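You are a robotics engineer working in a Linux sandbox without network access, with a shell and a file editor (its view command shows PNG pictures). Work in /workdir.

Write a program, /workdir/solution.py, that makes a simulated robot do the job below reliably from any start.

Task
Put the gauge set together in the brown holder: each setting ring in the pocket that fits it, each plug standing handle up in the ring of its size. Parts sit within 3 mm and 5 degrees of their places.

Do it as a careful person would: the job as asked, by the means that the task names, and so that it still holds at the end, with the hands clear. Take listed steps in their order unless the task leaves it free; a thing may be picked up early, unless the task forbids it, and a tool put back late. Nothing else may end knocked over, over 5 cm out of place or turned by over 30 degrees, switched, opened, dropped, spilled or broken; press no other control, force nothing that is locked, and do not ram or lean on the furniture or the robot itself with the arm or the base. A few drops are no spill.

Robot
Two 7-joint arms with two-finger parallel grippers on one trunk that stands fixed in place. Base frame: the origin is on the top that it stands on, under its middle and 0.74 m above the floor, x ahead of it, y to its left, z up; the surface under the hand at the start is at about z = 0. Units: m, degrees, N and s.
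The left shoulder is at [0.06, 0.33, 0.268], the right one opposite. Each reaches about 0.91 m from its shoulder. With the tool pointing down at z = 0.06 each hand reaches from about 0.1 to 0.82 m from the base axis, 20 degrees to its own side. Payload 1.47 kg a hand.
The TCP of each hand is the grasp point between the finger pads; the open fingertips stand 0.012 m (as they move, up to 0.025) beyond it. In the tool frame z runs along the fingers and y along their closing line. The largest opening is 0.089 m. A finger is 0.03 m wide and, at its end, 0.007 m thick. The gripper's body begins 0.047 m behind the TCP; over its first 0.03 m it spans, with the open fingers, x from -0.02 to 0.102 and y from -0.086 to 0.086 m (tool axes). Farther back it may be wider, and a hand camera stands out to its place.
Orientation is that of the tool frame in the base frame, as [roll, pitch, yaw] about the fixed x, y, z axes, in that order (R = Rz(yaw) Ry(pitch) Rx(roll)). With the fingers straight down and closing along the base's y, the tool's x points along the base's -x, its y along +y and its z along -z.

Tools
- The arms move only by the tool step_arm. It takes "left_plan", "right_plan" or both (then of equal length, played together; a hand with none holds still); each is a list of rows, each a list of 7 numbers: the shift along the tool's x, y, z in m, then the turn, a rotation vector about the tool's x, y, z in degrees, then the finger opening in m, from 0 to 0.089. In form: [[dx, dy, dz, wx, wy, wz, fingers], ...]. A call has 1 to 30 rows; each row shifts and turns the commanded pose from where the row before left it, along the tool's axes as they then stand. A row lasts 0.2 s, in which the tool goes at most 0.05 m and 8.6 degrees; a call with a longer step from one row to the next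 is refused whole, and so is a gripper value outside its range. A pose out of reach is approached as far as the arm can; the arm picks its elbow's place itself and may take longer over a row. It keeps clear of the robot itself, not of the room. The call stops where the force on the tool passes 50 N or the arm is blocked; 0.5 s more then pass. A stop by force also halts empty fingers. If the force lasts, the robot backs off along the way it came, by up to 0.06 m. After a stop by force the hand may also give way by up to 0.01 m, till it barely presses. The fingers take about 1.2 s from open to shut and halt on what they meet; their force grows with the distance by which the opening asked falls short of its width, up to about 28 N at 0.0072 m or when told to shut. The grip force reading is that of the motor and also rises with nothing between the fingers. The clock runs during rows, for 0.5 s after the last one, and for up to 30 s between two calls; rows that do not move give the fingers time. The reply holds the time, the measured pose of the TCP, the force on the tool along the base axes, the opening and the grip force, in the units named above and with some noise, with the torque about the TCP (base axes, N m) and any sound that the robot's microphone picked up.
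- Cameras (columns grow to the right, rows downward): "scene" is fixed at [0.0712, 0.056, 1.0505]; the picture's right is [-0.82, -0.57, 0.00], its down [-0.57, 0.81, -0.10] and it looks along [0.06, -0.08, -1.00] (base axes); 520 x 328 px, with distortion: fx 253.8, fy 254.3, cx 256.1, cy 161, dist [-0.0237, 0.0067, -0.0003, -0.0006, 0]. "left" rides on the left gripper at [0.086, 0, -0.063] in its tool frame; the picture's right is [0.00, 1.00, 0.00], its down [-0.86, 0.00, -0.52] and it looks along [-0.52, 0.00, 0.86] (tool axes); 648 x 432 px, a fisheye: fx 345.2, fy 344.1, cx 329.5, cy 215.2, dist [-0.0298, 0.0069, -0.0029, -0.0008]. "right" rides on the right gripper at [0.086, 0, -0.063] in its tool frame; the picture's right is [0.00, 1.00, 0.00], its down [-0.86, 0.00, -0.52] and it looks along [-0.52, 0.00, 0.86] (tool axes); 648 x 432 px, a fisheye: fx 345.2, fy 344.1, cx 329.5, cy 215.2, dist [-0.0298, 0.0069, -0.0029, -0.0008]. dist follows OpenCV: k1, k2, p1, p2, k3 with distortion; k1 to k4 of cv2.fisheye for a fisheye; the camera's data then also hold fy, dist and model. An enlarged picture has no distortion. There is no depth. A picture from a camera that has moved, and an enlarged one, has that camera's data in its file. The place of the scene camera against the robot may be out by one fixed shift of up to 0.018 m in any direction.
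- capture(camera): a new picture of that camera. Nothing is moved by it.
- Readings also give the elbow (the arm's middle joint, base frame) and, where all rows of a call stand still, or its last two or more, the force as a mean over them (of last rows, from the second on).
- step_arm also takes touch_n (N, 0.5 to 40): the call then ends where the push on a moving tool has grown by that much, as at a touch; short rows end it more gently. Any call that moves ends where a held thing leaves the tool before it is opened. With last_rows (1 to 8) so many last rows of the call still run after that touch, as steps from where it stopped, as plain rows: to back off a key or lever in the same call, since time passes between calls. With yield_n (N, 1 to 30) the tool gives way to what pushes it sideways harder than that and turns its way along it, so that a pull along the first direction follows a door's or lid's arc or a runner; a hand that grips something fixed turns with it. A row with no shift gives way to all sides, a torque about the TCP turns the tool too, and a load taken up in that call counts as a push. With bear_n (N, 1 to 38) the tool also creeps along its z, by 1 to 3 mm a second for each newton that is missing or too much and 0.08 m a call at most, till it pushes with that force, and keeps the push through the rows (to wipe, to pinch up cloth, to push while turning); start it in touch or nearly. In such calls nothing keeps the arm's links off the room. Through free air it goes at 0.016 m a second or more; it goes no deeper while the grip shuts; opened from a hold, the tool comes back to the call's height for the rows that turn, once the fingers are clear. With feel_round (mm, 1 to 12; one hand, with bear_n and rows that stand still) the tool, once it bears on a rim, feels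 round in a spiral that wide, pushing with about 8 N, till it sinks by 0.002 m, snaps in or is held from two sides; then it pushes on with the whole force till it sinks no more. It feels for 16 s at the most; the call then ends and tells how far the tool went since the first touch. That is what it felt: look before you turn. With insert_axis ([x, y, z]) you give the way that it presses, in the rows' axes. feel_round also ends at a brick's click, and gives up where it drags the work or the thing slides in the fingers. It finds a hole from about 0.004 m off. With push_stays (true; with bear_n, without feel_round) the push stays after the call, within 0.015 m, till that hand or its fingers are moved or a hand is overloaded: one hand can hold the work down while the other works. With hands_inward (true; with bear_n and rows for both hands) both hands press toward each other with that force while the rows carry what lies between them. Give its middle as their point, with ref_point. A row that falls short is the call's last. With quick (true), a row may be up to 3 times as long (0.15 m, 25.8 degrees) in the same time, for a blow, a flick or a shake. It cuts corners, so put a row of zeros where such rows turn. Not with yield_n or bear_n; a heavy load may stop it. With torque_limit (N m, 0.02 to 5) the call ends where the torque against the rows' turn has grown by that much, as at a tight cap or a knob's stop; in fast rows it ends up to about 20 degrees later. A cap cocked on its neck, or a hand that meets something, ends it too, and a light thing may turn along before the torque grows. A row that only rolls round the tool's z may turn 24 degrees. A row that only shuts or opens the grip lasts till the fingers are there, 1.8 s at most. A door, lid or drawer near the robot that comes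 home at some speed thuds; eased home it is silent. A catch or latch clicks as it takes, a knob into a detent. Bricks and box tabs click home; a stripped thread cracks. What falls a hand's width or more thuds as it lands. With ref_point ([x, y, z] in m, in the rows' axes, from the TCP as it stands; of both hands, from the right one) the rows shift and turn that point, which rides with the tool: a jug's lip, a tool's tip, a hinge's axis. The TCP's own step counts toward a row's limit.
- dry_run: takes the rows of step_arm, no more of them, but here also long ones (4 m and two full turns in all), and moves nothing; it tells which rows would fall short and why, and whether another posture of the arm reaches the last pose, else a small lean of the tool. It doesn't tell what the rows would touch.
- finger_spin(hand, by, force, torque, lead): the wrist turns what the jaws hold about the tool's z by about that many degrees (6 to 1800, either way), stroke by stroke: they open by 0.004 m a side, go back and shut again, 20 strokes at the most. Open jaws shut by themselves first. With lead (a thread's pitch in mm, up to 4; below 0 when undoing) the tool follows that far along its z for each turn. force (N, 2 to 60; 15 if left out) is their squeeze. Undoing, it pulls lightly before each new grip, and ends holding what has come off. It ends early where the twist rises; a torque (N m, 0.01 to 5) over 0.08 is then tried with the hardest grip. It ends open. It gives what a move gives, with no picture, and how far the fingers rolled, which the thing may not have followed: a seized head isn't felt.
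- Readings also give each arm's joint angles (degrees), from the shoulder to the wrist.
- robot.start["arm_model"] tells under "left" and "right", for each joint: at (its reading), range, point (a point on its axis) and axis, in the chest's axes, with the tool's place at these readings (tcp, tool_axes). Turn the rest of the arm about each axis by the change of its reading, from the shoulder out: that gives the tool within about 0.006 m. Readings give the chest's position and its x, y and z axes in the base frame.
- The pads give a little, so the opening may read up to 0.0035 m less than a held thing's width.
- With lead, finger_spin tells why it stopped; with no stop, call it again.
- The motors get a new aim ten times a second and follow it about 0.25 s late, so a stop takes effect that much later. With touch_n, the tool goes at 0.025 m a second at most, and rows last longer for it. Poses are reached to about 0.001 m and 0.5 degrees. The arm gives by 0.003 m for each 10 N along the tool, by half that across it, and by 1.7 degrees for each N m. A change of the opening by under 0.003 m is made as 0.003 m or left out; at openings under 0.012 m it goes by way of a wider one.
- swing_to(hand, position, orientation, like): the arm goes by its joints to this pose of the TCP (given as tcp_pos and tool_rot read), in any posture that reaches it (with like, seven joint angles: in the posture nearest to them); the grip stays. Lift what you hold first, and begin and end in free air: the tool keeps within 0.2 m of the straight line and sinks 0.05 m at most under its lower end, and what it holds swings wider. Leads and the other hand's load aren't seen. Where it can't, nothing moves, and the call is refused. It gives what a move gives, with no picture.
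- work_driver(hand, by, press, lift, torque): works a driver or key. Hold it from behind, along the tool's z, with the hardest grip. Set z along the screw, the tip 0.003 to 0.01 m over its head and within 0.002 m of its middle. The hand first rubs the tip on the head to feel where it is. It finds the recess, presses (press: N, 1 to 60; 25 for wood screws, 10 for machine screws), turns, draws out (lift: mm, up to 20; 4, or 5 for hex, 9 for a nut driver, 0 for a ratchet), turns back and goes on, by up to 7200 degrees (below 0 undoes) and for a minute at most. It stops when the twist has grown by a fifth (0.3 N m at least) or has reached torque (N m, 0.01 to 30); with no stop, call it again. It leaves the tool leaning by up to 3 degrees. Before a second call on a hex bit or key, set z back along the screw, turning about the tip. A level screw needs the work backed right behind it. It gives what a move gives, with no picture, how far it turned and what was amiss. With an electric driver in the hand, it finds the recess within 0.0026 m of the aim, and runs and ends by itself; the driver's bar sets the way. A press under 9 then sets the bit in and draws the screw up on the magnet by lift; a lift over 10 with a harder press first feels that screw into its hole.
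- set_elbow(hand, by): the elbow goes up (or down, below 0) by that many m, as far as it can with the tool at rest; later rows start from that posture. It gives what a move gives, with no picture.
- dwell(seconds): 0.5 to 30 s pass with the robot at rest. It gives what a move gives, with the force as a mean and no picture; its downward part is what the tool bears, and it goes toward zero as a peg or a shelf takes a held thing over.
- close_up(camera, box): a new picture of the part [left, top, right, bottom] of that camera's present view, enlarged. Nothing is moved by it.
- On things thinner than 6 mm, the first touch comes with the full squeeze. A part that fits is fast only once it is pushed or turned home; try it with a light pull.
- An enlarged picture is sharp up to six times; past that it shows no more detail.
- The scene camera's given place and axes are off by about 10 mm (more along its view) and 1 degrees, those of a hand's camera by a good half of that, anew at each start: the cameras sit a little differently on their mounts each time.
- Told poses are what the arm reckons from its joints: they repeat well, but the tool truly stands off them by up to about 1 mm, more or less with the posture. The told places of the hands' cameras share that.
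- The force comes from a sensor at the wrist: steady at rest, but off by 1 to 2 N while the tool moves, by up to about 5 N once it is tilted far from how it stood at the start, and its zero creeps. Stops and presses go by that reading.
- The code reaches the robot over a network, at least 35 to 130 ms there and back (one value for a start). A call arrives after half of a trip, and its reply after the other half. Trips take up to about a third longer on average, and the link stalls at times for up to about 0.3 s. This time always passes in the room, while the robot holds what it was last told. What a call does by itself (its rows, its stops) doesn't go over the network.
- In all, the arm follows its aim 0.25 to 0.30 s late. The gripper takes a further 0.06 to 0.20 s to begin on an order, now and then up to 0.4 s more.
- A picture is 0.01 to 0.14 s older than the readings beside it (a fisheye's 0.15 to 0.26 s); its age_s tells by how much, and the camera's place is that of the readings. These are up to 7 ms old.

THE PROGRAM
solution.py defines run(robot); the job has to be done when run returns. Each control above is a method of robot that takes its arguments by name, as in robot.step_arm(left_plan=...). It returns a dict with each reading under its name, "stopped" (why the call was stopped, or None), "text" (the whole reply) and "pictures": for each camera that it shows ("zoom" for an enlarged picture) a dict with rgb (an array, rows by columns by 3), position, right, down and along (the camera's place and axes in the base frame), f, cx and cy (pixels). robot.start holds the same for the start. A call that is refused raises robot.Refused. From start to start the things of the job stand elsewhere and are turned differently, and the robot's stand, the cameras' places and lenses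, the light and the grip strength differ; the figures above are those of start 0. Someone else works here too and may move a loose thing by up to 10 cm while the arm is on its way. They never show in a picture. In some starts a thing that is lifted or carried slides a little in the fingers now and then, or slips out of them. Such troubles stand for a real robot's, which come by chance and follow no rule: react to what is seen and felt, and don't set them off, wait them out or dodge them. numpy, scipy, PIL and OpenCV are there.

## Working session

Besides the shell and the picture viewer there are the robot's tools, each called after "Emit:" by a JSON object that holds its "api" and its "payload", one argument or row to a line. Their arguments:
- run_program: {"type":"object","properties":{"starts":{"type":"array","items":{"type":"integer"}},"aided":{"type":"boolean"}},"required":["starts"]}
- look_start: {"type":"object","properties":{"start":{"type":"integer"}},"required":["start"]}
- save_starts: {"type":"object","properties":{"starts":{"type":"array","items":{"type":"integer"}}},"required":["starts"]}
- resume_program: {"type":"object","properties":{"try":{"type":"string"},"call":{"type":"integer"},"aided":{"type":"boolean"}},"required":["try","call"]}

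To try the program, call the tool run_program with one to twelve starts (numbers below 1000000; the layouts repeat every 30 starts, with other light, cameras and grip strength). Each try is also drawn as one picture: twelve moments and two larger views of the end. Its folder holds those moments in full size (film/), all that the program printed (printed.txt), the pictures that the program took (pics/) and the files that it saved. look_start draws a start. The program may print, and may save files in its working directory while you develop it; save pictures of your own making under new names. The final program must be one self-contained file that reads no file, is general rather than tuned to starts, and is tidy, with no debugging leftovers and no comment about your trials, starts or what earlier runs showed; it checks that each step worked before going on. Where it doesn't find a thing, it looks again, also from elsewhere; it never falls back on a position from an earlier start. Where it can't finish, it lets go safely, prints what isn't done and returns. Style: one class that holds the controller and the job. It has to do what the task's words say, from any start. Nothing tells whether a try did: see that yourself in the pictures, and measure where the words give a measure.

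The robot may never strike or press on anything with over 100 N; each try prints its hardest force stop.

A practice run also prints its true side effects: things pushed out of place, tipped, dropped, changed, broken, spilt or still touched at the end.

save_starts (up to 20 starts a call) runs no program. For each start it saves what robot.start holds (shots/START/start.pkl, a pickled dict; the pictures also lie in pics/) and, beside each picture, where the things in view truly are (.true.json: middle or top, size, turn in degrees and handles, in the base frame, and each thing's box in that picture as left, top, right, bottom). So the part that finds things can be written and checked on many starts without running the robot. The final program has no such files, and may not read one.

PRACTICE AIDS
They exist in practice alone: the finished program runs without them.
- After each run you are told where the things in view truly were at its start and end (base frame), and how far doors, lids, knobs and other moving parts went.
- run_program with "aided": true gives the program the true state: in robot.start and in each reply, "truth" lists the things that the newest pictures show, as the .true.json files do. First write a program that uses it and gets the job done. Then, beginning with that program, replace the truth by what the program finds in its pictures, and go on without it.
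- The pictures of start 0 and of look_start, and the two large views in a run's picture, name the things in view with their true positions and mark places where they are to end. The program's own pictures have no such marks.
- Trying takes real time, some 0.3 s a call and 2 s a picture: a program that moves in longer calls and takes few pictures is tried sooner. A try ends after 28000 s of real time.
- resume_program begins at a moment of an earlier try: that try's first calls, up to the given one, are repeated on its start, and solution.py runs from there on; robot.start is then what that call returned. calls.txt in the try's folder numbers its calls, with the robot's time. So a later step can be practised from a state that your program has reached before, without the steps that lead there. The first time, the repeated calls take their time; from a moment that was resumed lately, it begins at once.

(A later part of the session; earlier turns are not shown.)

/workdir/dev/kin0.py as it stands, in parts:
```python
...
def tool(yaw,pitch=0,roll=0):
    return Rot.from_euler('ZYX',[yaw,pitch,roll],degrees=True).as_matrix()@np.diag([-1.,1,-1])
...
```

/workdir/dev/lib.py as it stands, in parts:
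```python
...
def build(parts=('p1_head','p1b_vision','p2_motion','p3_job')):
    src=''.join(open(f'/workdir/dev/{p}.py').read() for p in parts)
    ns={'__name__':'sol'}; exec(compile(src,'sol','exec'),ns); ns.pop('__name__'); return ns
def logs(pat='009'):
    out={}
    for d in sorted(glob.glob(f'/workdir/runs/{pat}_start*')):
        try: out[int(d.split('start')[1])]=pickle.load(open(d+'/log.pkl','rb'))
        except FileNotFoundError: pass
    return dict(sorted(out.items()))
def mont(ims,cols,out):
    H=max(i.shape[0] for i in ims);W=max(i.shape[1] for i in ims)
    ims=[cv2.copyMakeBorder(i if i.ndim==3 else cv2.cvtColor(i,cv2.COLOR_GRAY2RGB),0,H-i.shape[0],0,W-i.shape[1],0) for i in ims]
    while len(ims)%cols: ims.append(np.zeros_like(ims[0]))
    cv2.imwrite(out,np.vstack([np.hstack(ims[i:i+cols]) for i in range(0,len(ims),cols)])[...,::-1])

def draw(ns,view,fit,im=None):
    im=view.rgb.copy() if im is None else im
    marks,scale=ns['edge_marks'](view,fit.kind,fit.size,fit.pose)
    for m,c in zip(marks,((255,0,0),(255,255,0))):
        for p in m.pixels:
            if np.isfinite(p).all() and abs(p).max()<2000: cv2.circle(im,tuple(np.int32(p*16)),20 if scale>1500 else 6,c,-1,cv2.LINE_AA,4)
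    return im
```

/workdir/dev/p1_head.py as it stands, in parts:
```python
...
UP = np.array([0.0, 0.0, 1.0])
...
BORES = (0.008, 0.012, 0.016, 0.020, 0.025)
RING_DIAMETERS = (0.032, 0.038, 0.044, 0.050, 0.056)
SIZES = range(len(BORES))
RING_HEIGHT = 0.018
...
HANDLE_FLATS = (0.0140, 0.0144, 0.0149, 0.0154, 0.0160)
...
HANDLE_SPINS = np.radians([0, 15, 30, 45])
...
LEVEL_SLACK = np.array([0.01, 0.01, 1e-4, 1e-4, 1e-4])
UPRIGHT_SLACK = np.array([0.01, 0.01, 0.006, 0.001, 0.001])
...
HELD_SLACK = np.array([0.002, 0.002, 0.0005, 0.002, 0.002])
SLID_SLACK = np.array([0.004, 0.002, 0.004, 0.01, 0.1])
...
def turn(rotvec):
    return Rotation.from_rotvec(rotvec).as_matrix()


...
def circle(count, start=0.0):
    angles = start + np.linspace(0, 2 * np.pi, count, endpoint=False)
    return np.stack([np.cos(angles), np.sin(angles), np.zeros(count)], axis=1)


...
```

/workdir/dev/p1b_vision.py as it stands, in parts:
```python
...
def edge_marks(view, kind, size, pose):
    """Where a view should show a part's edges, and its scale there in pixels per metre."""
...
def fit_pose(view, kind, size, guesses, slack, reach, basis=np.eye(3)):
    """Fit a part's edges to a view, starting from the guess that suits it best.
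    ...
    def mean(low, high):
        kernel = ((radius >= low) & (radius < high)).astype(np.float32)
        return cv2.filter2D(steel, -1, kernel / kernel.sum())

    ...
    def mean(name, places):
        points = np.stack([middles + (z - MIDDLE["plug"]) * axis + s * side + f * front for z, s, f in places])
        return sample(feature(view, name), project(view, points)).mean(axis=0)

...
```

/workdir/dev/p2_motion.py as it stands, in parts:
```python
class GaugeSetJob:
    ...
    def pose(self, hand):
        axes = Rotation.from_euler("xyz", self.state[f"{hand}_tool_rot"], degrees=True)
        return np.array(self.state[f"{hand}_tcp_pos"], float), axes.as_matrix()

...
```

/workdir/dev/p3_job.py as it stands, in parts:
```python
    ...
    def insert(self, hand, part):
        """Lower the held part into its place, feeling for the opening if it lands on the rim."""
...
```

```bash
cd /workdir; grep -h "measure_grip" runs/011_start6/trace.txt | cut -c1-200 | sed 's/ size \[[^]]*\]//' | head -30; cat tmp/t16.py | head -30
```

```text
197  225.1    measure_grip -> [SLID 0.67 0.84] ring0 q0.84 sh[0.96 0.88] at [272.9, -35.1, 94.5] tilt 2.3 err [-0.9, 1.6, -0.5] true tilt 0 grip [-0.9, 0.5, 32.5] axis [2.2 0.1]
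199  226.9    measure_grip -> [firm 0.90 0.90] ring0 q0.90 sh[0.96 1.  ] at [273.7, -34.8, 29.6] tilt 0.1 err [-1.3, 1.2, -0.4] true tilt 2 grip [-0.9, 0.5, 32.5] axis [2.2 0.1]
270  315.8    measure_grip -> [firm 0.71 0.71] ring1 q0.71 sh[0.94 0.54] at [274.0, -92.1, 95.1] tilt 0.1 err [-1.0, -0.1, 1.1] true tilt 0 grip [1.3, 0.8, 32.2] axis [-0.1  0.2]
272  317.6    measure_grip -> [SLID 0.78 0.86] ring1 q0.86 sh[0.96 1.  ] at [273.6, -90.7, 29.8] tilt 1.7 err [-0.3, 0.0, -0.2] true tilt 0 grip [0.3, 0.4, 33.0] axis [1.6 0.2]
295  346.8    measure_grip -> [SLID 0.68 0.78] ring2 q0.78 sh[0.88 0.88] at [274.3, -151.3, 95.3] tilt 1.3 err [-0.6, -0.5, 0.3] true tilt 0 grip [0.3, 1.0, 32.1] axis [1.6 0. ]
297  348.6    measure_grip -> [firm 0.86 0.86] ring2 q0.86 sh[0.96 1.  ] at [274.4, -152.9, 30.2] tilt 0.2 err [-0.6, 0.1, 0.2] true tilt 1 grip [0.5, 0.9, 32.1] axis [1.6 0. ]
320  378.7    measure_grip -> [SLID 0.69 0.80] ring3 q0.80 sh[0.92 0.92] at [273.2, -218.4, 95.4] tilt 1.7 err [-0.8, 1.4, 0.4] true tilt 0 grip [-1.2, 0.6, 31.6] axis [ 1.7 -0.2]
322  380.6    measure_grip -> [firm 0.89 0.89] ring3 q0.89 sh[1.   0.96] at [273.6, -218.5, 31.0] tilt 0.1 err [-0.5, 1.5, -0.0] true tilt 2 grip [-1.5, 0.6, 31.7] axis [ 1.7 -0.2]
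374  452.6    measure_grip -> [SLID 0.72 0.84] ring4 q0.84 sh[0.96 0.83] at [273.7, -291.2, 94.3] tilt 1.1 err [-0.4, 0.6, 0.3] true tilt 0 grip [0.2, 0.9, 28.1] axis [ 1.2 -0.1]
376  454.4    measure_grip -> [firm 0.91 0.92] ring4 q0.91 sh[1. 1.] at [274.1, -291.0, 28.8] tilt 0.0 err [-0.9, 1.0, 0.8] true tilt 1 grip [0.5, 0.9, 28.4] axis [ 1.2 -0.1]
399  482.6    measure_grip -> [firm 0.89 0.93] plug0 q0.89 sh[1. 1.] at [274.0, -35.5, 95.4] tilt 0.3 err [-1.2, -1.4, 0.4] true tilt 0 grip [-1.1, 1.2, 65.0] axis [0.2 0. ]
401  484.6    measure_grip -> [SLID 0.76 0.91] plug0 q0.91 sh[1. 1.] at [274.9, -37.5, 39.3] tilt 5.1 err [-3.1, -0.7, -1.8] true tilt 0 grip [0.1, 1.3, 67.7] axis [-4.6  0.1]
425  520.8    measure_grip -> [firm 0.85 0.92] plug1 q0.85 sh[0.98 1.  ] at [274.3, -90.0, 94.7] tilt 0.3 err [-0.8, -1.1, 0.7] true tilt 0 grip [0.1, 0.9, 64.7] axis [-0.  -0.1]
427  522.9    measure_grip -> [SLID 0.81 0.93] plug1 q0.93 sh[0.98 1.  ] at [273.5, -92.8, 39.4] tilt 3.8 err [-1.3, 0.4, -1.6] true tilt 0 grip [1.1, 1.2, 66.8] axis [-4.1 -0. ]
450  559.2    measure_grip -> [firm 0.89 0.95] plug2 q0.89 sh[1. 1.] at [273.0, -151.5, 94.4] tilt 0.2 err [-1.1, -1.4, 0.4] true tilt 0 grip [-0.5, 1.1, 64.3] axis [-0.   0.1]
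452  561.1    measure_grip -> [SLID 0.87 0.96] plug2 q0.96 sh[1. 1.] at [275.1, -153.0, 39.4] tilt 3.8 err [-1.9, -0.8, -1.7] true tilt 0 grip [0.2, 1.3, 66.2] axis [-3.5  0.1]
493  619.0    measure_grip -> [firm 0.89 0.95] plug3 q0.89 sh[1. 1.] at [274.3, -219.6, 94.8] tilt 0.3 err [-0.8, -1.5, 0.8] true tilt 0 grip [-0.6, 1.2, 64.2] axis [-0.1  0.2]
495  621.0    measure_grip -> [firm 0.90 0.96] plug3 q0.90 sh[1. 1.] at [273.6, -219.9, 41.5] tilt 0.3 err [-0.6, -0.9, 0.5] true tilt 0 grip [-0.7, 0.9, 64.4] axis [-0.1  0.2]
517  649.9    measure_grip -> [SLID 0.72 0.94] plug4 q0.94 sh[1. 1.] at [274.5, -290.9, 91.4] tilt 1.6 err [-0.2, -1.8, -0.6] true tilt 0 grip [0.8, 0.2, 68.7] axis [-1.7 -0.2]
519  652.0    measure_grip -> [firm 0.96 0.97] plug4 q0.96 sh[1. 1.] at [274.4, -292.3, 42.1] tilt 0.2 err [0.4, -1.4, -0.9] true tilt 1 grip [0.8, 0.2, 68.7] axis [-1.7 -0.2]
import sys; sys.path.insert(0,'dev')
from lib import *
ns=build(); L=logs('010'); globals().update(ns)
def tsize(t):
    a,b=t['size'][:2]
    return {(0.016,0.014):0,(0.017,0.014):1,(0.017,0.016):2,(0.02,0.02):3,(0.025,0.025):4}[(a,b)]
V=[]
for s,l in L.items():
  for v in l['views']:
    f=getattr(v,'fit',None)
    if f is None or f.kind!='plug' or f.quality<0.6 or len(f.shares)<2: continue
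    c=f.pose[0]+0.035*f.pose[1][:,2]
    T=[t for t in v.truth if 'plug' in t['name']]
    t=min(T,key=lambda t:np.linalg.norm(c-t['centre']))
    if np.linalg.norm(c-t['centre'])>0.015 or t['tilt']>0: continue
    V.append((tsize(t),s,v,t,f))
for size,s,v,t,f in sorted(V,key=lambda x:(x[0],x[1],x[2].n)):
    held=v.width<0.02
    g=fit_pose(v,'plug',size,[(np.array(t['centre'])-0.035*UP,turn(sp*UP)) for sp in np.radians([0,15,30,45])],HELD_SLACK if held else UPRIGHT_SLACK,0.005,v.tool[1] if held else np.eye(3))
    e=g.pose[0]+0.035*g.pose[1][:,2]-t['centre']
    print(size,s,v.n,v.hand,'held' if held else '    ','d%.0f'%(1000*np.linalg.norm(v.origin-t['centre'])),'q%.2f->%.2f'%(f.quality,g.quality),'err',np.round(e*1000,1),'cam',np.round(e@v.axes*1000,1),'tilt',np.round(np.degrees(g.pose[1][:,2]@v.tool[1])[:2],1) if held else '',np.round(g.x[6:],1))
```

```bash
cd /workdir; cat > tmp/t24.py <<'E'
import sys; sys.path.insert(0,'dev')
from lib import *
ns=build(); globals().update(ns)
L=logs('011')[6]
ims=[]
for n,size in ((401,0),(452,2),(199,0),(297,2)):
    v=[v for v in L['views'] if v.n==n][0]
    f=v.fit
    c=f.pose[0]+f.pose[1][:,2]*(0.035 if f.kind=='plug' else 0.009)
    t=min([t for t in v.truth if f.kind in t['name']],key=lambda t:np.linalg.norm(c-t['centre']))
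    g=fit_pose(v,f.kind,size,[(np.array(t['centre'])-(0.035 if f.kind=='plug' else 0.009)*UP,turn(sp*UP)) for sp in np.radians([0,15,30,45])],HELD_SLACK,0.005,v.tool[1])
    print(v.rgb.shape,g.quality,g.x.round(1))
    im=draw(ns,v,g); ims.append(im)
mont(ims,2,'tmp/a.png')
E
python3 tmp/t24.py
```

```text
(648, 648, 3) 0.6938460999555435 [-0.7  0.6 -1.2 -0.   0.4  0.1  2.2  0.7]
(648, 648, 3) 0.8384627542521803 [-0.1  0.8 -0.3 -0.1  0.3  0.   1.9  0.6]
(648, 648, 3) 0.8954288451796726 [-0.7  0.3  0.3  0.   0.1  0.  -0.1  0. ]
(648, 648, 3) 0.8552241754143908 [-0.1  0.3 -0.6  0.  -0.2  0.   0.5  0. ]
```

View /workdir/tmp/a.png

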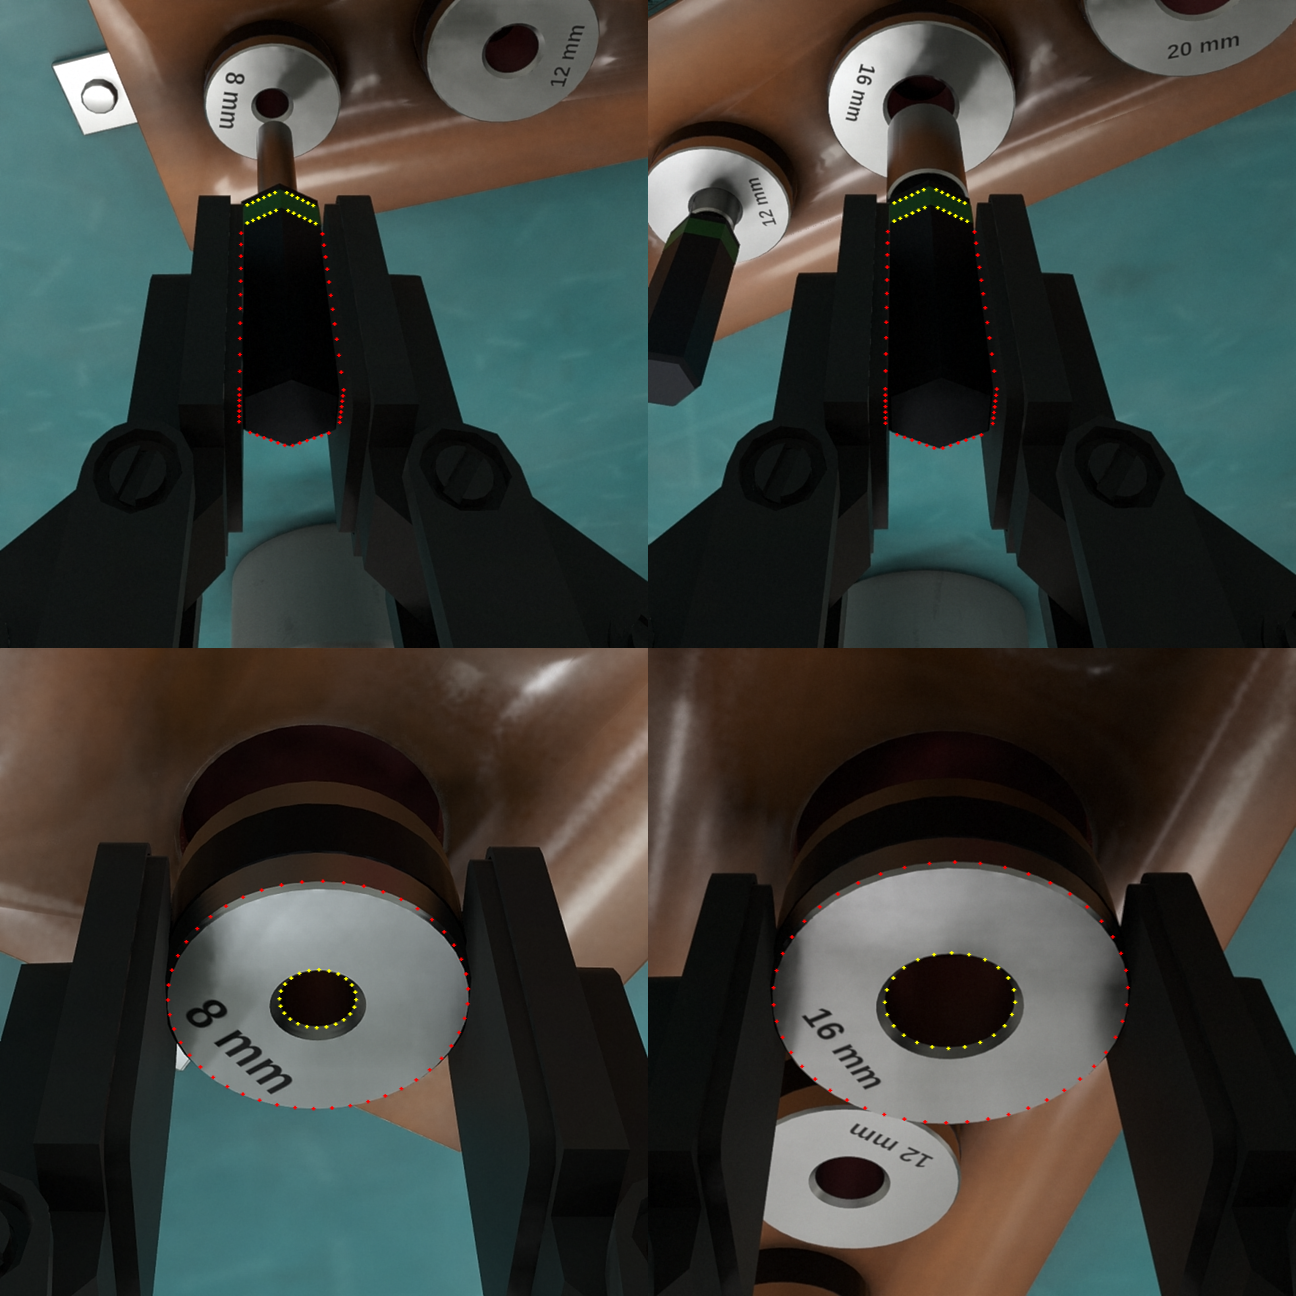

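```bash
cd /workdir; cat > tmp/t25.py <<'E'
import os; os.environ['OMP_NUM_THREADS']='1'
import sys; sys.path.insert(0,'dev')
from lib import *
ns=build(); globals().update(ns)
V=[]
for pat in ('010','011'):
  for s,l in logs(pat).items():
    for v in l['views']:
        f=getattr(v,'fit',None)
        if f is None or f.quality<0.6 or len(f.shares)<2: continue
        w=RING_DIAMETERS[f.size] if f.kind=='ring' else HANDLE_FLATS[f.size]
        held=abs(v.width-w)<0.003
        c=f.pose[0]+f.pose[1][:,2]*(0.035 if f.kind=='plug' else 0.009)
        T=[t for t in v.truth if f.kind in t['name']]
        if not T: continue
        t=min(T,key=lambda t:np.linalg.norm(c-t['centre']))
        if np.linalg.norm(c-t['centre'])>0.006 or t['tilt']>0: continue
        if f.kind=='plug':
            a,b=t['size'][:2]
            if {(0.016,0.014):0,(0.017,0.014):1,(0.017,0.016):2,(0.02,0.02):3,(0.025,0.025):4}.get((a,b))!=f.size: continue
        elif abs(t['size'][0]-RING_DIAMETERS[f.size])>0.002: continue
        v.truth=None; v.features={}
        V.append(Record(kind=f.kind,size=f.size,s=s,v=v,t=t,f=f,held=held))
pickle.dump(V,open('tmp/V.pkl','wb'))
import collections; print(collections.Counter((x.kind,x.held,x.size) for x in V))
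E
python3 tmp/t25.py
cat > tmp/t26.py <<'E'
import os; os.environ['OMP_NUM_THREADS']='1'
import sys; sys.path.insert(0,'dev')
from lib import *
ns=build(); globals().update(ns)
V=[x for x in pickle.load(open('tmp/V.pkl','rb')) if x.kind=='plug' and x.held]
for top,cham,band in ((0.07,0.001,(0.0305,0.0355)),(0.069,0.001,(0.0305,0.0355)),(0.07,0.002,(0.0305,0.0355)),(0.068,0.001,(0.0305,0.0355))):
    ns['PLUG_HEIGHT']=top; ns['HANDLE_CHAMFER']=cham; ns['PLUG_BAND']=band
    R={}
    for x in V:
        v=x.v; g=ns['fit_pose'](v,'plug',x.size,[(np.array(x.t['centre'])-0.035*UP,turn(sp*UP)) for sp in HANDLE_SPINS],SLID_SLACK,0.004,v.tool[1])
        e=(g.pose[0]+0.035*g.pose[1][:,2]-x.t['centre'])@v.tool[1]
        R.setdefault(x.size,[]).append(np.r_[np.degrees(g.pose[1][:,2]@v.tool[1][:,0]-UP@v.tool[1][:,0]),e*1000,g.quality,g.x[6:]])
    print(top,cham,band)
    for k in sorted(R): print(k,len(R[k]),np.median(R[k],0).round(2),np.std(R[k],0).round(1))
E
python3 tmp/t26.py
```

```text
Traceback (most recent call last):
  File "/workdir/tmp/t25.py", line 11, in <module>
    w=RING_DIAMETERS[f.size] if f.kind=='ring' else HANDLE_FLATS[f.size]
                                                    ~~~~~~~~~~~~^^^^^^^^
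TypeError: tuple indices must be integers or slices, not NoneType
Traceback (most recent call last):
  File "/workdir/tmp/t26.py", line 5, in <module>
    V=[x for x in pickle.load(open('tmp/V.pkl','rb')) if x.kind=='plug' and x.held]
                              ~~~~^^^^^^^^^^^^^^^^^^
FileNotFoundError: [Errno 2] No such file or directory: 'tmp/V.pkl'
```

```bash
cd /workdir; sed -i 's/if f is None or f.quality<0.6/if f is None or f.size is None or f.quality<0.6/' tmp/t25.py; python3 tmp/t25.py; python3 tmp/t26.py
```

```text
Counter({('ring', False, 1): 43, ('ring', False, 0): 41, ('ring', False, 3): 40, ('ring', False, 4): 39, ('ring', False, 2): 39, ('plug', False, 0): 29, ('plug', False, 4): 27, ('plug', False, 2): 23, ('plug', False, 1): 23, ('plug', False, 3): 22, ('ring', True, 1): 11, ('ring', True, 3): 10, ('ring', True, 0): 9, ('ring', True, 2): 8, ('ring', True, 4): 8, ('plug', True, 3): 6, ('plug', True, 0): 4, ('plug', True, 2): 4, ('plug', True, 4): 4, ('plug', True, 1): 2})
0.07 0.001 (0.0305, 0.0355)
0 4 [-4.55 -2.3   1.04  1.9   0.9   0.94  0.04] [2.6 0.8 0.5 1.2 0.  0.5 0.3]
1 2 [-3.83 -0.9   0.92  1.79  0.93  0.74  0.02] [0.  0.2 0.2 0.1 0.  0.1 0.1]
2 4 [-3.26 -1.21  1.25  1.64  0.95  0.64  0.1 ] [0.3 0.3 1.2 0.3 0.  0.1 0.1]
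3 6 [-2.85 -1.2   0.94  0.91  0.96  0.34  0.19] [0.2 0.7 0.7 0.5 0.  0.1 0.1]
4 4 [-1.79 -0.5   0.11  0.74  0.97  0.17  0.15] [0.2 0.6 0.9 0.4 0.  0.1 0. ]
0.069 0.001 (0.0305, 0.0355)
0 4 [-6.32 -1.11  0.98  0.42  0.87  1.31 -0.38] [2.5 0.9 0.5 1.  0.  0.6 0.3]
1 2 [-5.59  0.46  0.86  0.29  0.9   1.14 -0.39] [0.1 0.1 0.2 0.1 0.  0.2 0. ]
2 4 [-4.99  0.08  1.18  0.13  0.92  1.05 -0.34] [0.3 0.4 1.2 0.3 0.  0.1 0.1]
3 6 [-4.74 -0.    0.9  -0.51  0.93  0.75 -0.24] [0.2 0.7 0.7 0.6 0.  0.1 0.1]
4 4 [-3.58  0.84  0.07 -0.67  0.95  0.59 -0.32] [0.2 0.7 0.9 0.4 0.  0.1 0. ]
0.07 0.002 (0.0305, 0.0355)
0 4 [-5.12 -1.58  1.01  0.97  0.87  1.11 -0.18] [2.5 0.8 0.5 1.2 0.  0.5 0.3]
1 2 [-4.64 -0.08  0.89  0.87  0.91  0.91 -0.19] [0.3 0.2 0.2 0.1 0.  0.1 0.1]
2 4 [-4.04 -0.37  1.21  0.68  0.94  0.83 -0.15] [0.5 0.3 1.2 0.3 0.  0.1 0.1]
3 6 [-3.78 -0.38  0.92 -0.07  0.95  0.55 -0.07] [0.3 0.7 0.7 0.5 0.  0.1 0.1]
4 4 [-2.7   0.36  0.08 -0.26  0.96  0.38 -0.12] [0.2 0.6 0.9 0.4 0.  0.1 0.1]
0.068 0.001 (0.0305, 0.0355)
0 4 [-8.05  0.23  0.92 -1.19  0.79  1.71 -0.78] [2.5 1.  0.5 0.9 0.  0.7 0.3]
1 2 [-7.41  1.9   0.81 -1.3   0.83  1.56 -0.79] [0.2 0.  0.2 0.  0.  0.3 0. ]
2 4 [-6.72  1.44  1.11 -1.34  0.83  1.46 -0.68] [1.8 1.2 1.2 0.7 0.  0.5 0.4]
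3 6 [-6.44  1.16  0.86 -1.61  0.87  1.14 -0.64] [1.5 1.1 0.6 0.7 0.  0.4 0.3]
4 4 [-5.41  2.27  0.02 -2.23  0.89  1.07 -0.75] [0.2 0.8 0.9 0.5 0.  0.2 0. ]
```

```bash
cd /workdir; cat > tmp/t24.py <<'E'
import sys; sys.path.insert(0,'dev')
from lib import *
ns=build(); globals().update(ns)
L=logs('011')[6]
ims=[]
for n,size in ((401,0),(452,2),(519,4)):
    v=[v for v in L['views'] if v.n==n][0]
    f=v.fit
    c=f.pose[0]+f.pose[1][:,2]*(0.035 if f.kind=='plug' else 0.009)
    t=min([t for t in v.truth if f.kind in t['name']],key=lambda t:np.linalg.norm(c-t['centre']))
    g=fit_pose(v,f.kind,size,[(np.array(t['centre'])-(0.035 if f.kind=='plug' else 0.009)*UP,turn(sp*UP)) for sp in np.radians([0,15,30,45])],HELD_SLACK,0.005,v.tool[1])
    print(v.rgb.shape,g.quality,g.x.round(1),v.width,t)
    im=(255*(v.rgb/255.)**0.45).astype(np.uint8)
    m,_=edge_marks(v,'plug',size,g.pose); P=np.vstack([k.pixels for k in m]); c=(P.min(0)+P.max(0))/2
    x0,y0=int(c[0]-70),int(c[1]-190)
    im=cv2.resize(im[y0:y0+340,x0:x0+140],None,fx=3,fy=3,interpolation=cv2.INTER_CUBIC)
    for p in P: cv2.circle(im,tuple(np.int32(((p-[x0,y0])+0.5)*3)),1,(255,0,0),-1)
    ims.append(im)
mont(ims,3,'tmp/a.png')
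E
python3 tmp/t24.py
```

```text
(648, 648, 3) 0.6938460999555435 [-0.7  0.6 -1.2 -0.   0.4  0.1  2.2  0.7] 0.014 {'name': 'setting plug', 'centre': [0.275, -0.036, 0.076], 'size': [0.016, 0.014, 0.07], 'yaw': -14.0, 'tilt': 0, 'foot_top_z': [0.041, 0.111]}
(648, 648, 3) 0.8384627542521803 [-0.1  0.8 -0.3 -0.1  0.3  0.   1.9  0.6] 0.0148 {'name': 'setting plug', 'centre': [0.275, -0.151, 0.076], 'size': [0.017, 0.016, 0.07], 'yaw': -29.0, 'tilt': 0, 'foot_top_z': [0.04, 0.111]}
(648, 648, 3) 0.9341815527032551 [-0.5  0.   1.   0.2 -0.1 -0.   1.   0.6] 0.016 {'name': 'setting plug', 'centre': [0.274, -0.291, 0.078], 'size': [0.025, 0.025, 0.07], 'yaw': 45.0, 'tilt': 1, 'foot_top_z': [0.042, 0.113]}
```

View /workdir/tmp/a.png

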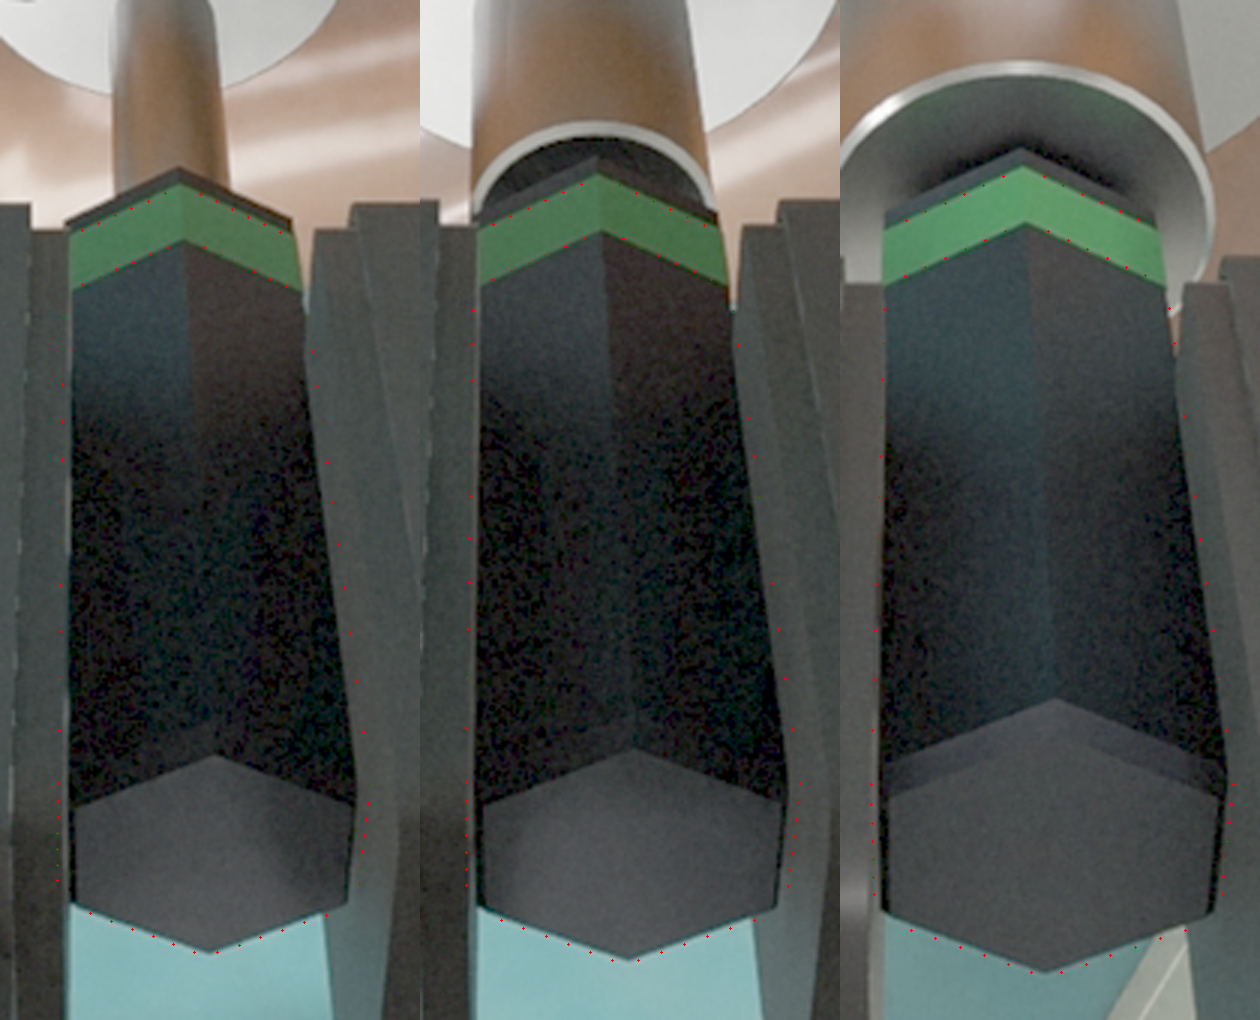

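```bash
cd /workdir; cat > tmp/t27.py <<'E'
import os; os.environ['OMP_NUM_THREADS']='1'
import sys; sys.path.insert(0,'dev')
from lib import *
ns=build(); globals().update(ns)
V=[x for x in pickle.load(open('tmp/V.pkl','rb')) if x.kind=='plug']
orig=ns['plug_edges']; P=Record(b=0,t=0,z=0)
def plug_edges(size,eye):
    out=[]
    for name,p,a,r in orig(size,eye):
        p=p.copy(); s=np.clip((p[:,2]-0.0355)/0.034,0,1)
        d=P.b*(name=='light')*(1-s)+P.t*s
        p[:,:2]*=(1-d/HANDLE_FLATS[size])[:,None]
        p[:,2]+=P.z*s
        out.append((name,p,a,r))
    return out
ns['plug_edges']=plug_edges
from scipy.optimize import minimize
def ev(size,x,slack=SLID_SLACK):
    P.b,P.t,P.z=x*0.001; R=[]
    for w in V:
        if w.size!=size or not w.held: continue
        v=w.v; g=ns['fit_pose'](v,'plug',size,[(np.array(w.t['centre'])-0.035*UP,turn(sp*UP)) for sp in HANDLE_SPINS],slack,0.003,v.tool[1])
        e=(g.pose[0]+0.035*g.pose[1][:,2]-w.t['centre'])@v.tool[1]
        R.append(np.r_[np.degrees(g.pose[1][:,2]@v.tool[1][:,0]-UP@v.tool[1][:,0]),e*1000,g.quality,g.x[6:]])
    return np.median(R,0).round(2)
for size in SIZES:
    for x in ((0,0,0),(0.3,1.0,0),(0.3,1.4,0),(0.3,0.6,0),(0.3,1.0,0.5),(0.6,1.0,0)):
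        print(size,x,ev(size,np.array(x)),ev(size,np.array(x),HELD_SLACK)[4])
E
python3 tmp/t27.py
```

```text
0 (0, 0, 0) [-4.55 -2.3   1.04  1.9   0.9   0.94  0.04] 0.8
0 (0.3, 1.0, 0) [ 0.39 -0.69  0.93 -0.66  0.91  0.16  0.6 ] 0.87
0 (0.3, 1.4, 0) [ 2.23  0.37  0.87 -1.85  0.86 -0.02  0.82] 0.79
0 (0.3, 0.6, 0) [-1.44 -1.28  0.98  0.38  0.93  0.34  0.41] 0.88
0 (0.3, 1.0, 0.5) [ 1.19 -1.18  0.95 -0.08  0.91  0.06  0.8 ] 0.86
0 (0.6, 1.0, 0) [ 0.61 -0.62  0.94 -0.72  0.93 -0.08  0.64] 0.89
1 (0, 0, 0) [-3.83 -0.9   0.92  1.79  0.93  0.74  0.02] 0.84
1 (0.3, 1.0, 0) [ 0.96  0.92  0.81 -0.74  0.91  0.05  0.61] 0.88
1 (0.3, 1.4, 0) [ 2.58  1.72  0.78 -1.8   0.87 -0.11  0.79] 0.82
1 (0.3, 0.6, 0) [-0.75  0.16  0.84  0.29  0.94  0.23  0.4 ] 0.92
1 (0.3, 1.0, 0.5) [ 1.77  0.4   0.84 -0.17  0.91 -0.06  0.8 ] 0.85
1 (0.6, 1.0, 0) [ 1.16  0.97  0.8  -0.81  0.93 -0.19  0.64] 0.9
2 (0, 0, 0) [-3.26 -1.21  1.25  1.64  0.95  0.64  0.1 ] 0.88
2 (0.3, 1.0, 0) [ 1.47  0.71  1.13 -1.06  0.94 -0.04  0.69] 0.91
2 (0.3, 1.4, 0) [ 3.01  1.43  1.06 -2.2   0.87 -0.24  0.86] 0.82
2 (0.3, 0.6, 0) [-0.28 -0.07  1.18  0.06  0.97  0.09  0.48] 0.96
2 (0.3, 1.0, 0.5) [ 2.22  0.14  1.15 -0.5   0.92 -0.2   0.87] 0.86
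2 (0.6, 1.0, 0) [ 1.72  0.75  1.13 -1.15  0.95 -0.3   0.72] 0.92
3 (0, 0, 0) [-2.85 -1.2   0.94  0.91  0.96  0.34  0.19] 0.88
3 (0.3, 1.0, 0) [ 1.61  0.78  0.87 -1.8   0.94 -0.19  0.76] 0.89
3 (0.3, 1.4, 0) [ 3.02  1.49  0.84 -2.92  0.88 -0.29  0.93] 0.77
3 (0.3, 0.6, 0) [-0.01 -0.08  0.91 -0.62  0.96 -0.13  0.55] 0.94
3 (0.3, 1.0, 0.5) [ 2.28  0.23  0.87 -1.15  0.91 -0.36  0.92] 0.86
3 (0.6, 1.0, 0) [ 1.83  0.82  0.87 -1.89  0.95 -0.42  0.79] 0.9
4 (0, 0, 0) [-1.79 -0.5   0.11  0.74  0.97  0.17  0.15] 0.93
4 (0.3, 1.0, 0) [ 2.69  1.22  0.04 -2.08  0.93 -0.41  0.65] 0.86
4 (0.3, 1.4, 0) [ 3.84  1.77  0.02 -3.28  0.87 -0.51  0.81] 0.73
4 (0.3, 0.6, 0) [ 0.94  0.47  0.07 -0.99  0.97 -0.31  0.48] 0.94
4 (0.3, 1.0, 0.5) [ 3.15  0.55  0.06 -1.35  0.91 -0.52  0.8 ] 0.78
4 (0.6, 1.0, 0) [ 2.89  1.27  0.04 -2.17  0.93 -0.67  0.68] 0.85
```

```bash
cd /workdir; cat > tmp/t28.py <<'E'
import os; os.environ['OMP_NUM_THREADS']='1'
import sys; sys.path.insert(0,'dev')
from lib import *
ns=build(); globals().update(ns)
V=[x for x in pickle.load(open('tmp/V.pkl','rb')) if x.kind=='plug']
orig=ns['plug_edges']; P=Record(b=0)
def plug_edges(size,eye):
    out=[]
    for name,p,a,r in orig(size,eye):
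        p=p.copy()
        if name=='green': p[:,:2]*=1+P.b/ns['HANDLE_FLATS'][size]
        out.append((name,p,a,r))
    return out
ns['plug_edges']=plug_edges
def ev(size,held,slack):
    R=[]
    for w in V:
        if w.size!=size or w.held!=held: continue
        v=w.v; g=ns['fit_pose'](v,'plug',size,[(np.array(w.t['centre'])-0.035*UP,turn(sp*UP)) for sp in HANDLE_SPINS],slack,0.003,v.tool[1] if held else np.eye(3))
        e=(g.pose[0]+0.035*g.pose[1][:,2]-w.t['centre'])@v.tool[1]
        R.append(np.r_[np.degrees(g.pose[1][:,2]@v.tool[1][:,0]-UP@v.tool[1][:,0]),e*1000,g.quality,g.x[6:]])
    return np.median(R,0).round(2)
for flats,b,band in (((14,14.4,14.9,15.4,16),0,(30.5,35.5)),((13.2,13.7,14.3,14.9,15.6),0,(30.5,35.5)),((13.2,13.7,14.3,14.9,15.6),0.0006,(30.5,35.5)),((13.2,13.7,14.3,14.9,15.6),0,(30.1,35.1))):
    ns['HANDLE_FLATS']=np.array(flats)/1000; P.b=b; ns['PLUG_BAND']=np.array(band)/1000
    print(flats,b,band)
    for size in SIZES: print(size,ev(size,True,SLID_SLACK),ev(size,True,HELD_SLACK)[4],'free',ev(size,False,UPRIGHT_SLACK)[1:])
E
python3 tmp/t28.py
```

```text
(14, 14.4, 14.9, 15.4, 16) 0 (30.5, 35.5)
0 [-4.55 -2.3   1.04  1.9   0.9   0.94  0.04] 0.8 free [-0.48  0.04 -0.07  0.96 -0.25  0.26]
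1 [-3.83 -0.9   0.92  1.79  0.93  0.74  0.02] 0.84 free [-0.24 -0.14 -0.2   0.97 -0.54  0.22]
2 [-3.26 -1.21  1.25  1.64  0.95  0.64  0.1 ] 0.88 free [-0.11  0.32 -0.24  0.97 -0.42  0.23]
3 [-2.85 -1.2   0.94  0.91  0.96  0.34  0.19] 0.88 free [-0.46  0.61 -0.14  0.97 -0.5   0.37]
4 [-1.79 -0.5   0.11  0.74  0.97  0.17  0.15] 0.93 free [-0.53  0.06 -0.26  0.95 -0.38  0.41]
(13.2, 13.7, 14.3, 14.9, 15.6) 0 (30.5, 35.5)
0 [-1.17 -0.15  0.94 -0.41  0.94 -0.07  0.39] 0.85 free [ 1.39 -0.04 -2.47  0.81 -0.95  0.13]
1 [-0.91  0.96  0.81 -0.18  0.95 -0.05  0.34] 0.91 free [ 1.11 -0.09 -2.2   0.84 -1.88  0.12]
2 [-0.83  0.45  1.17 -0.13  0.97 -0.05  0.35] 0.95 free [ 1.15  0.29 -1.69  0.89 -1.11  0.13]
3 [-0.92  0.18  0.9  -0.47  0.97 -0.16  0.4 ] 0.92 free [ 0.71  0.53 -1.58  0.88 -1.36  0.27]
4 [-0.33  0.48  0.08 -0.5   0.97 -0.25  0.31] 0.94 free [ 0.02 -0.   -1.37  0.9  -0.97  0.29]
(13.2, 13.7, 14.3, 14.9, 15.6) 0.0006 (30.5, 35.5)
0 [-0.5  -0.77  0.96 -0.32  0.94 -0.19  0.51] 0.89 free [ 0.66 -0.01 -1.54  0.77 -1.14  0.16]
1 [-0.34  0.47  0.8  -0.03  0.94 -0.15  0.45] 0.93 free [ 0.37 -0.1  -1.36  0.8  -2.17  0.14]
2 [-0.17 -0.    1.18 -0.03  0.97 -0.19  0.5 ] 0.96 free [ 0.36  0.32 -0.86  0.85 -1.25  0.16]
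3 [-0.2  -0.3   0.91 -0.39  0.96 -0.29  0.52] 0.95 free [-0.2   0.58 -0.61  0.83 -1.49  0.29]
4 [ 0.39  0.    0.08 -0.41  0.97 -0.38  0.42] 0.95 free [-0.6   0.05 -0.41  0.86 -1.31  0.32]
(13.2, 13.7, 14.3, 14.9, 15.6) 0 (30.1, 35.1)
0 [-0.5  -0.56  0.96 -0.32  0.94 -0.19  0.56] 0.9 free [ 0.72 -0.01 -1.8   0.77 -1.08  0.18]
1 [-0.38  0.46  0.81 -0.01  0.94 -0.17  0.48] 0.92 free [ 0.49 -0.1  -1.44  0.8  -2.09  0.16]
2 [-0.18  0.01  1.18 -0.03  0.97 -0.2   0.51] 0.96 free [ 0.56  0.32 -1.15  0.85 -1.21  0.18]
3 [-0.26 -0.27  0.92 -0.38  0.97 -0.3   0.55] 0.95 free [-0.05  0.57 -0.82  0.83 -1.41  0.32]
4 [ 0.31 -0.    0.09 -0.41  0.97 -0.39  0.47] 0.95 free [-0.59  0.04 -0.52  0.86 -1.16  0.35]
```

```bash
cd /workdir; cat > tmp/t29.py <<'E'
import os; os.environ['OMP_NUM_THREADS']='1'
import sys; sys.path.insert(0,'dev')
from lib import *
ns=build(); globals().update(ns)
V=[x for x in pickle.load(open('tmp/V.pkl','rb')) if x.kind=='ring']
P=Record()
def ring_edges(size):
    outward = circle(48); along = np.cross(UP, outward)
    outer = (RING_DIAMETERS[size] / 2 - P.a) * outward + (RING_HEIGHT - P.b) * UP
    bore = (BORES[size] / 2+P.c) * outward + (RING_HEIGHT - P.d) * UP
    return [("steel", outer, along, -outward), ("steel", bore[::2], along[::2], outward[::2])]
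ns['ring_edges']=ring_edges
def ev(held,slack):
    R=[]
    for w in V[::1 if held else 3]:
        if w.held!=held: continue
        v=w.v; g=ns['fit_pose'](v,'ring',w.size,[(np.array(w.t['centre'])-0.009*UP,np.eye(3))],slack,0.003,v.tool[1] if held else np.eye(3))
        e=(g.pose[0]+0.009*g.pose[1][:,2]-w.t['centre'])@v.tool[1]
        R.append(np.r_[np.degrees(g.pose[1][:,2]@v.tool[1][:,0]-UP@v.tool[1][:,0]),e*1000,g.quality,g.shares,g.x[6]])
    return np.mean(R,0).round(2)
for p in ((.4,.4,0,.8),(.8,0,0,.8),(.8,0,.8,0),(.4,.4,.4,.4),(.6,.2,.4,.4),(.4,0,.4,.4),(.8,0,.4,.4),(.4,0,0,.8),(.6,0,.8,0)):
    P.a,P.b,P.c,P.d=np.array(p)/1000
    print(p,ev(True,SLID_SLACK),ev(True,HELD_SLACK)[4],'free',ev(False,LEVEL_SLACK)[[1,4,5,6,7]])
E
python3 tmp/t29.py
```

```text
(0.4, 0.4, 0, 0.8) [ 1.52 -0.34  0.19  0.12  0.81  0.94  0.87 -0.04] 0.7 free [-0.24  0.76  0.99  0.87  0.6 ]
(0.8, 0, 0, 0.8) [ 1.41  1.08  0.2  -0.85  0.81  0.94  0.9   0.28] 0.7 free [-0.08  0.58  0.83  0.84  1.74]
(0.8, 0, 0.8, 0) [ 1.24  0.99  0.2  -0.83  0.73  0.93  0.73  0.46] 0.65 free [0.1  0.54 0.95 0.75 3.26]
(0.4, 0.4, 0.4, 0.4) [ 1.57 -0.45  0.19  0.16  0.71  0.93  0.69 -0.06] 0.62 free [-0.15  0.72  0.98  0.96  1.37]
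(0.6, 0.2, 0.4, 0.4) [ 1.42  0.16  0.2  -0.19  0.71  0.93  0.77  0.54] 0.63 free [-0.02  0.7   0.97  0.97  2.16]
(0.4, 0, 0.4, 0.4) [ 1.32 -0.75  0.19  0.83  0.74  0.93  0.81  0.87] 0.67 free [-0.    0.77  0.98  0.98  1.19]
(0.8, 0, 0.4, 0.4) [ 1.29  0.79  0.2  -0.56  0.72  0.93  0.8   1.09] 0.63 free [0.07 0.62 0.94 0.95 2.75]
(0.4, 0, 0, 0.8) [ 1.44 -0.32  0.18  0.38  0.81  0.94  0.91 -0.29] 0.74 free [-0.1   0.78  0.98  0.91  0.3 ]
(0.6, 0, 0.8, 0) [ 1.26  0.23  0.19 -0.16  0.73  0.93  0.73  0.32] 0.69 free [0.01 0.64 0.99 0.58 2.33]
```

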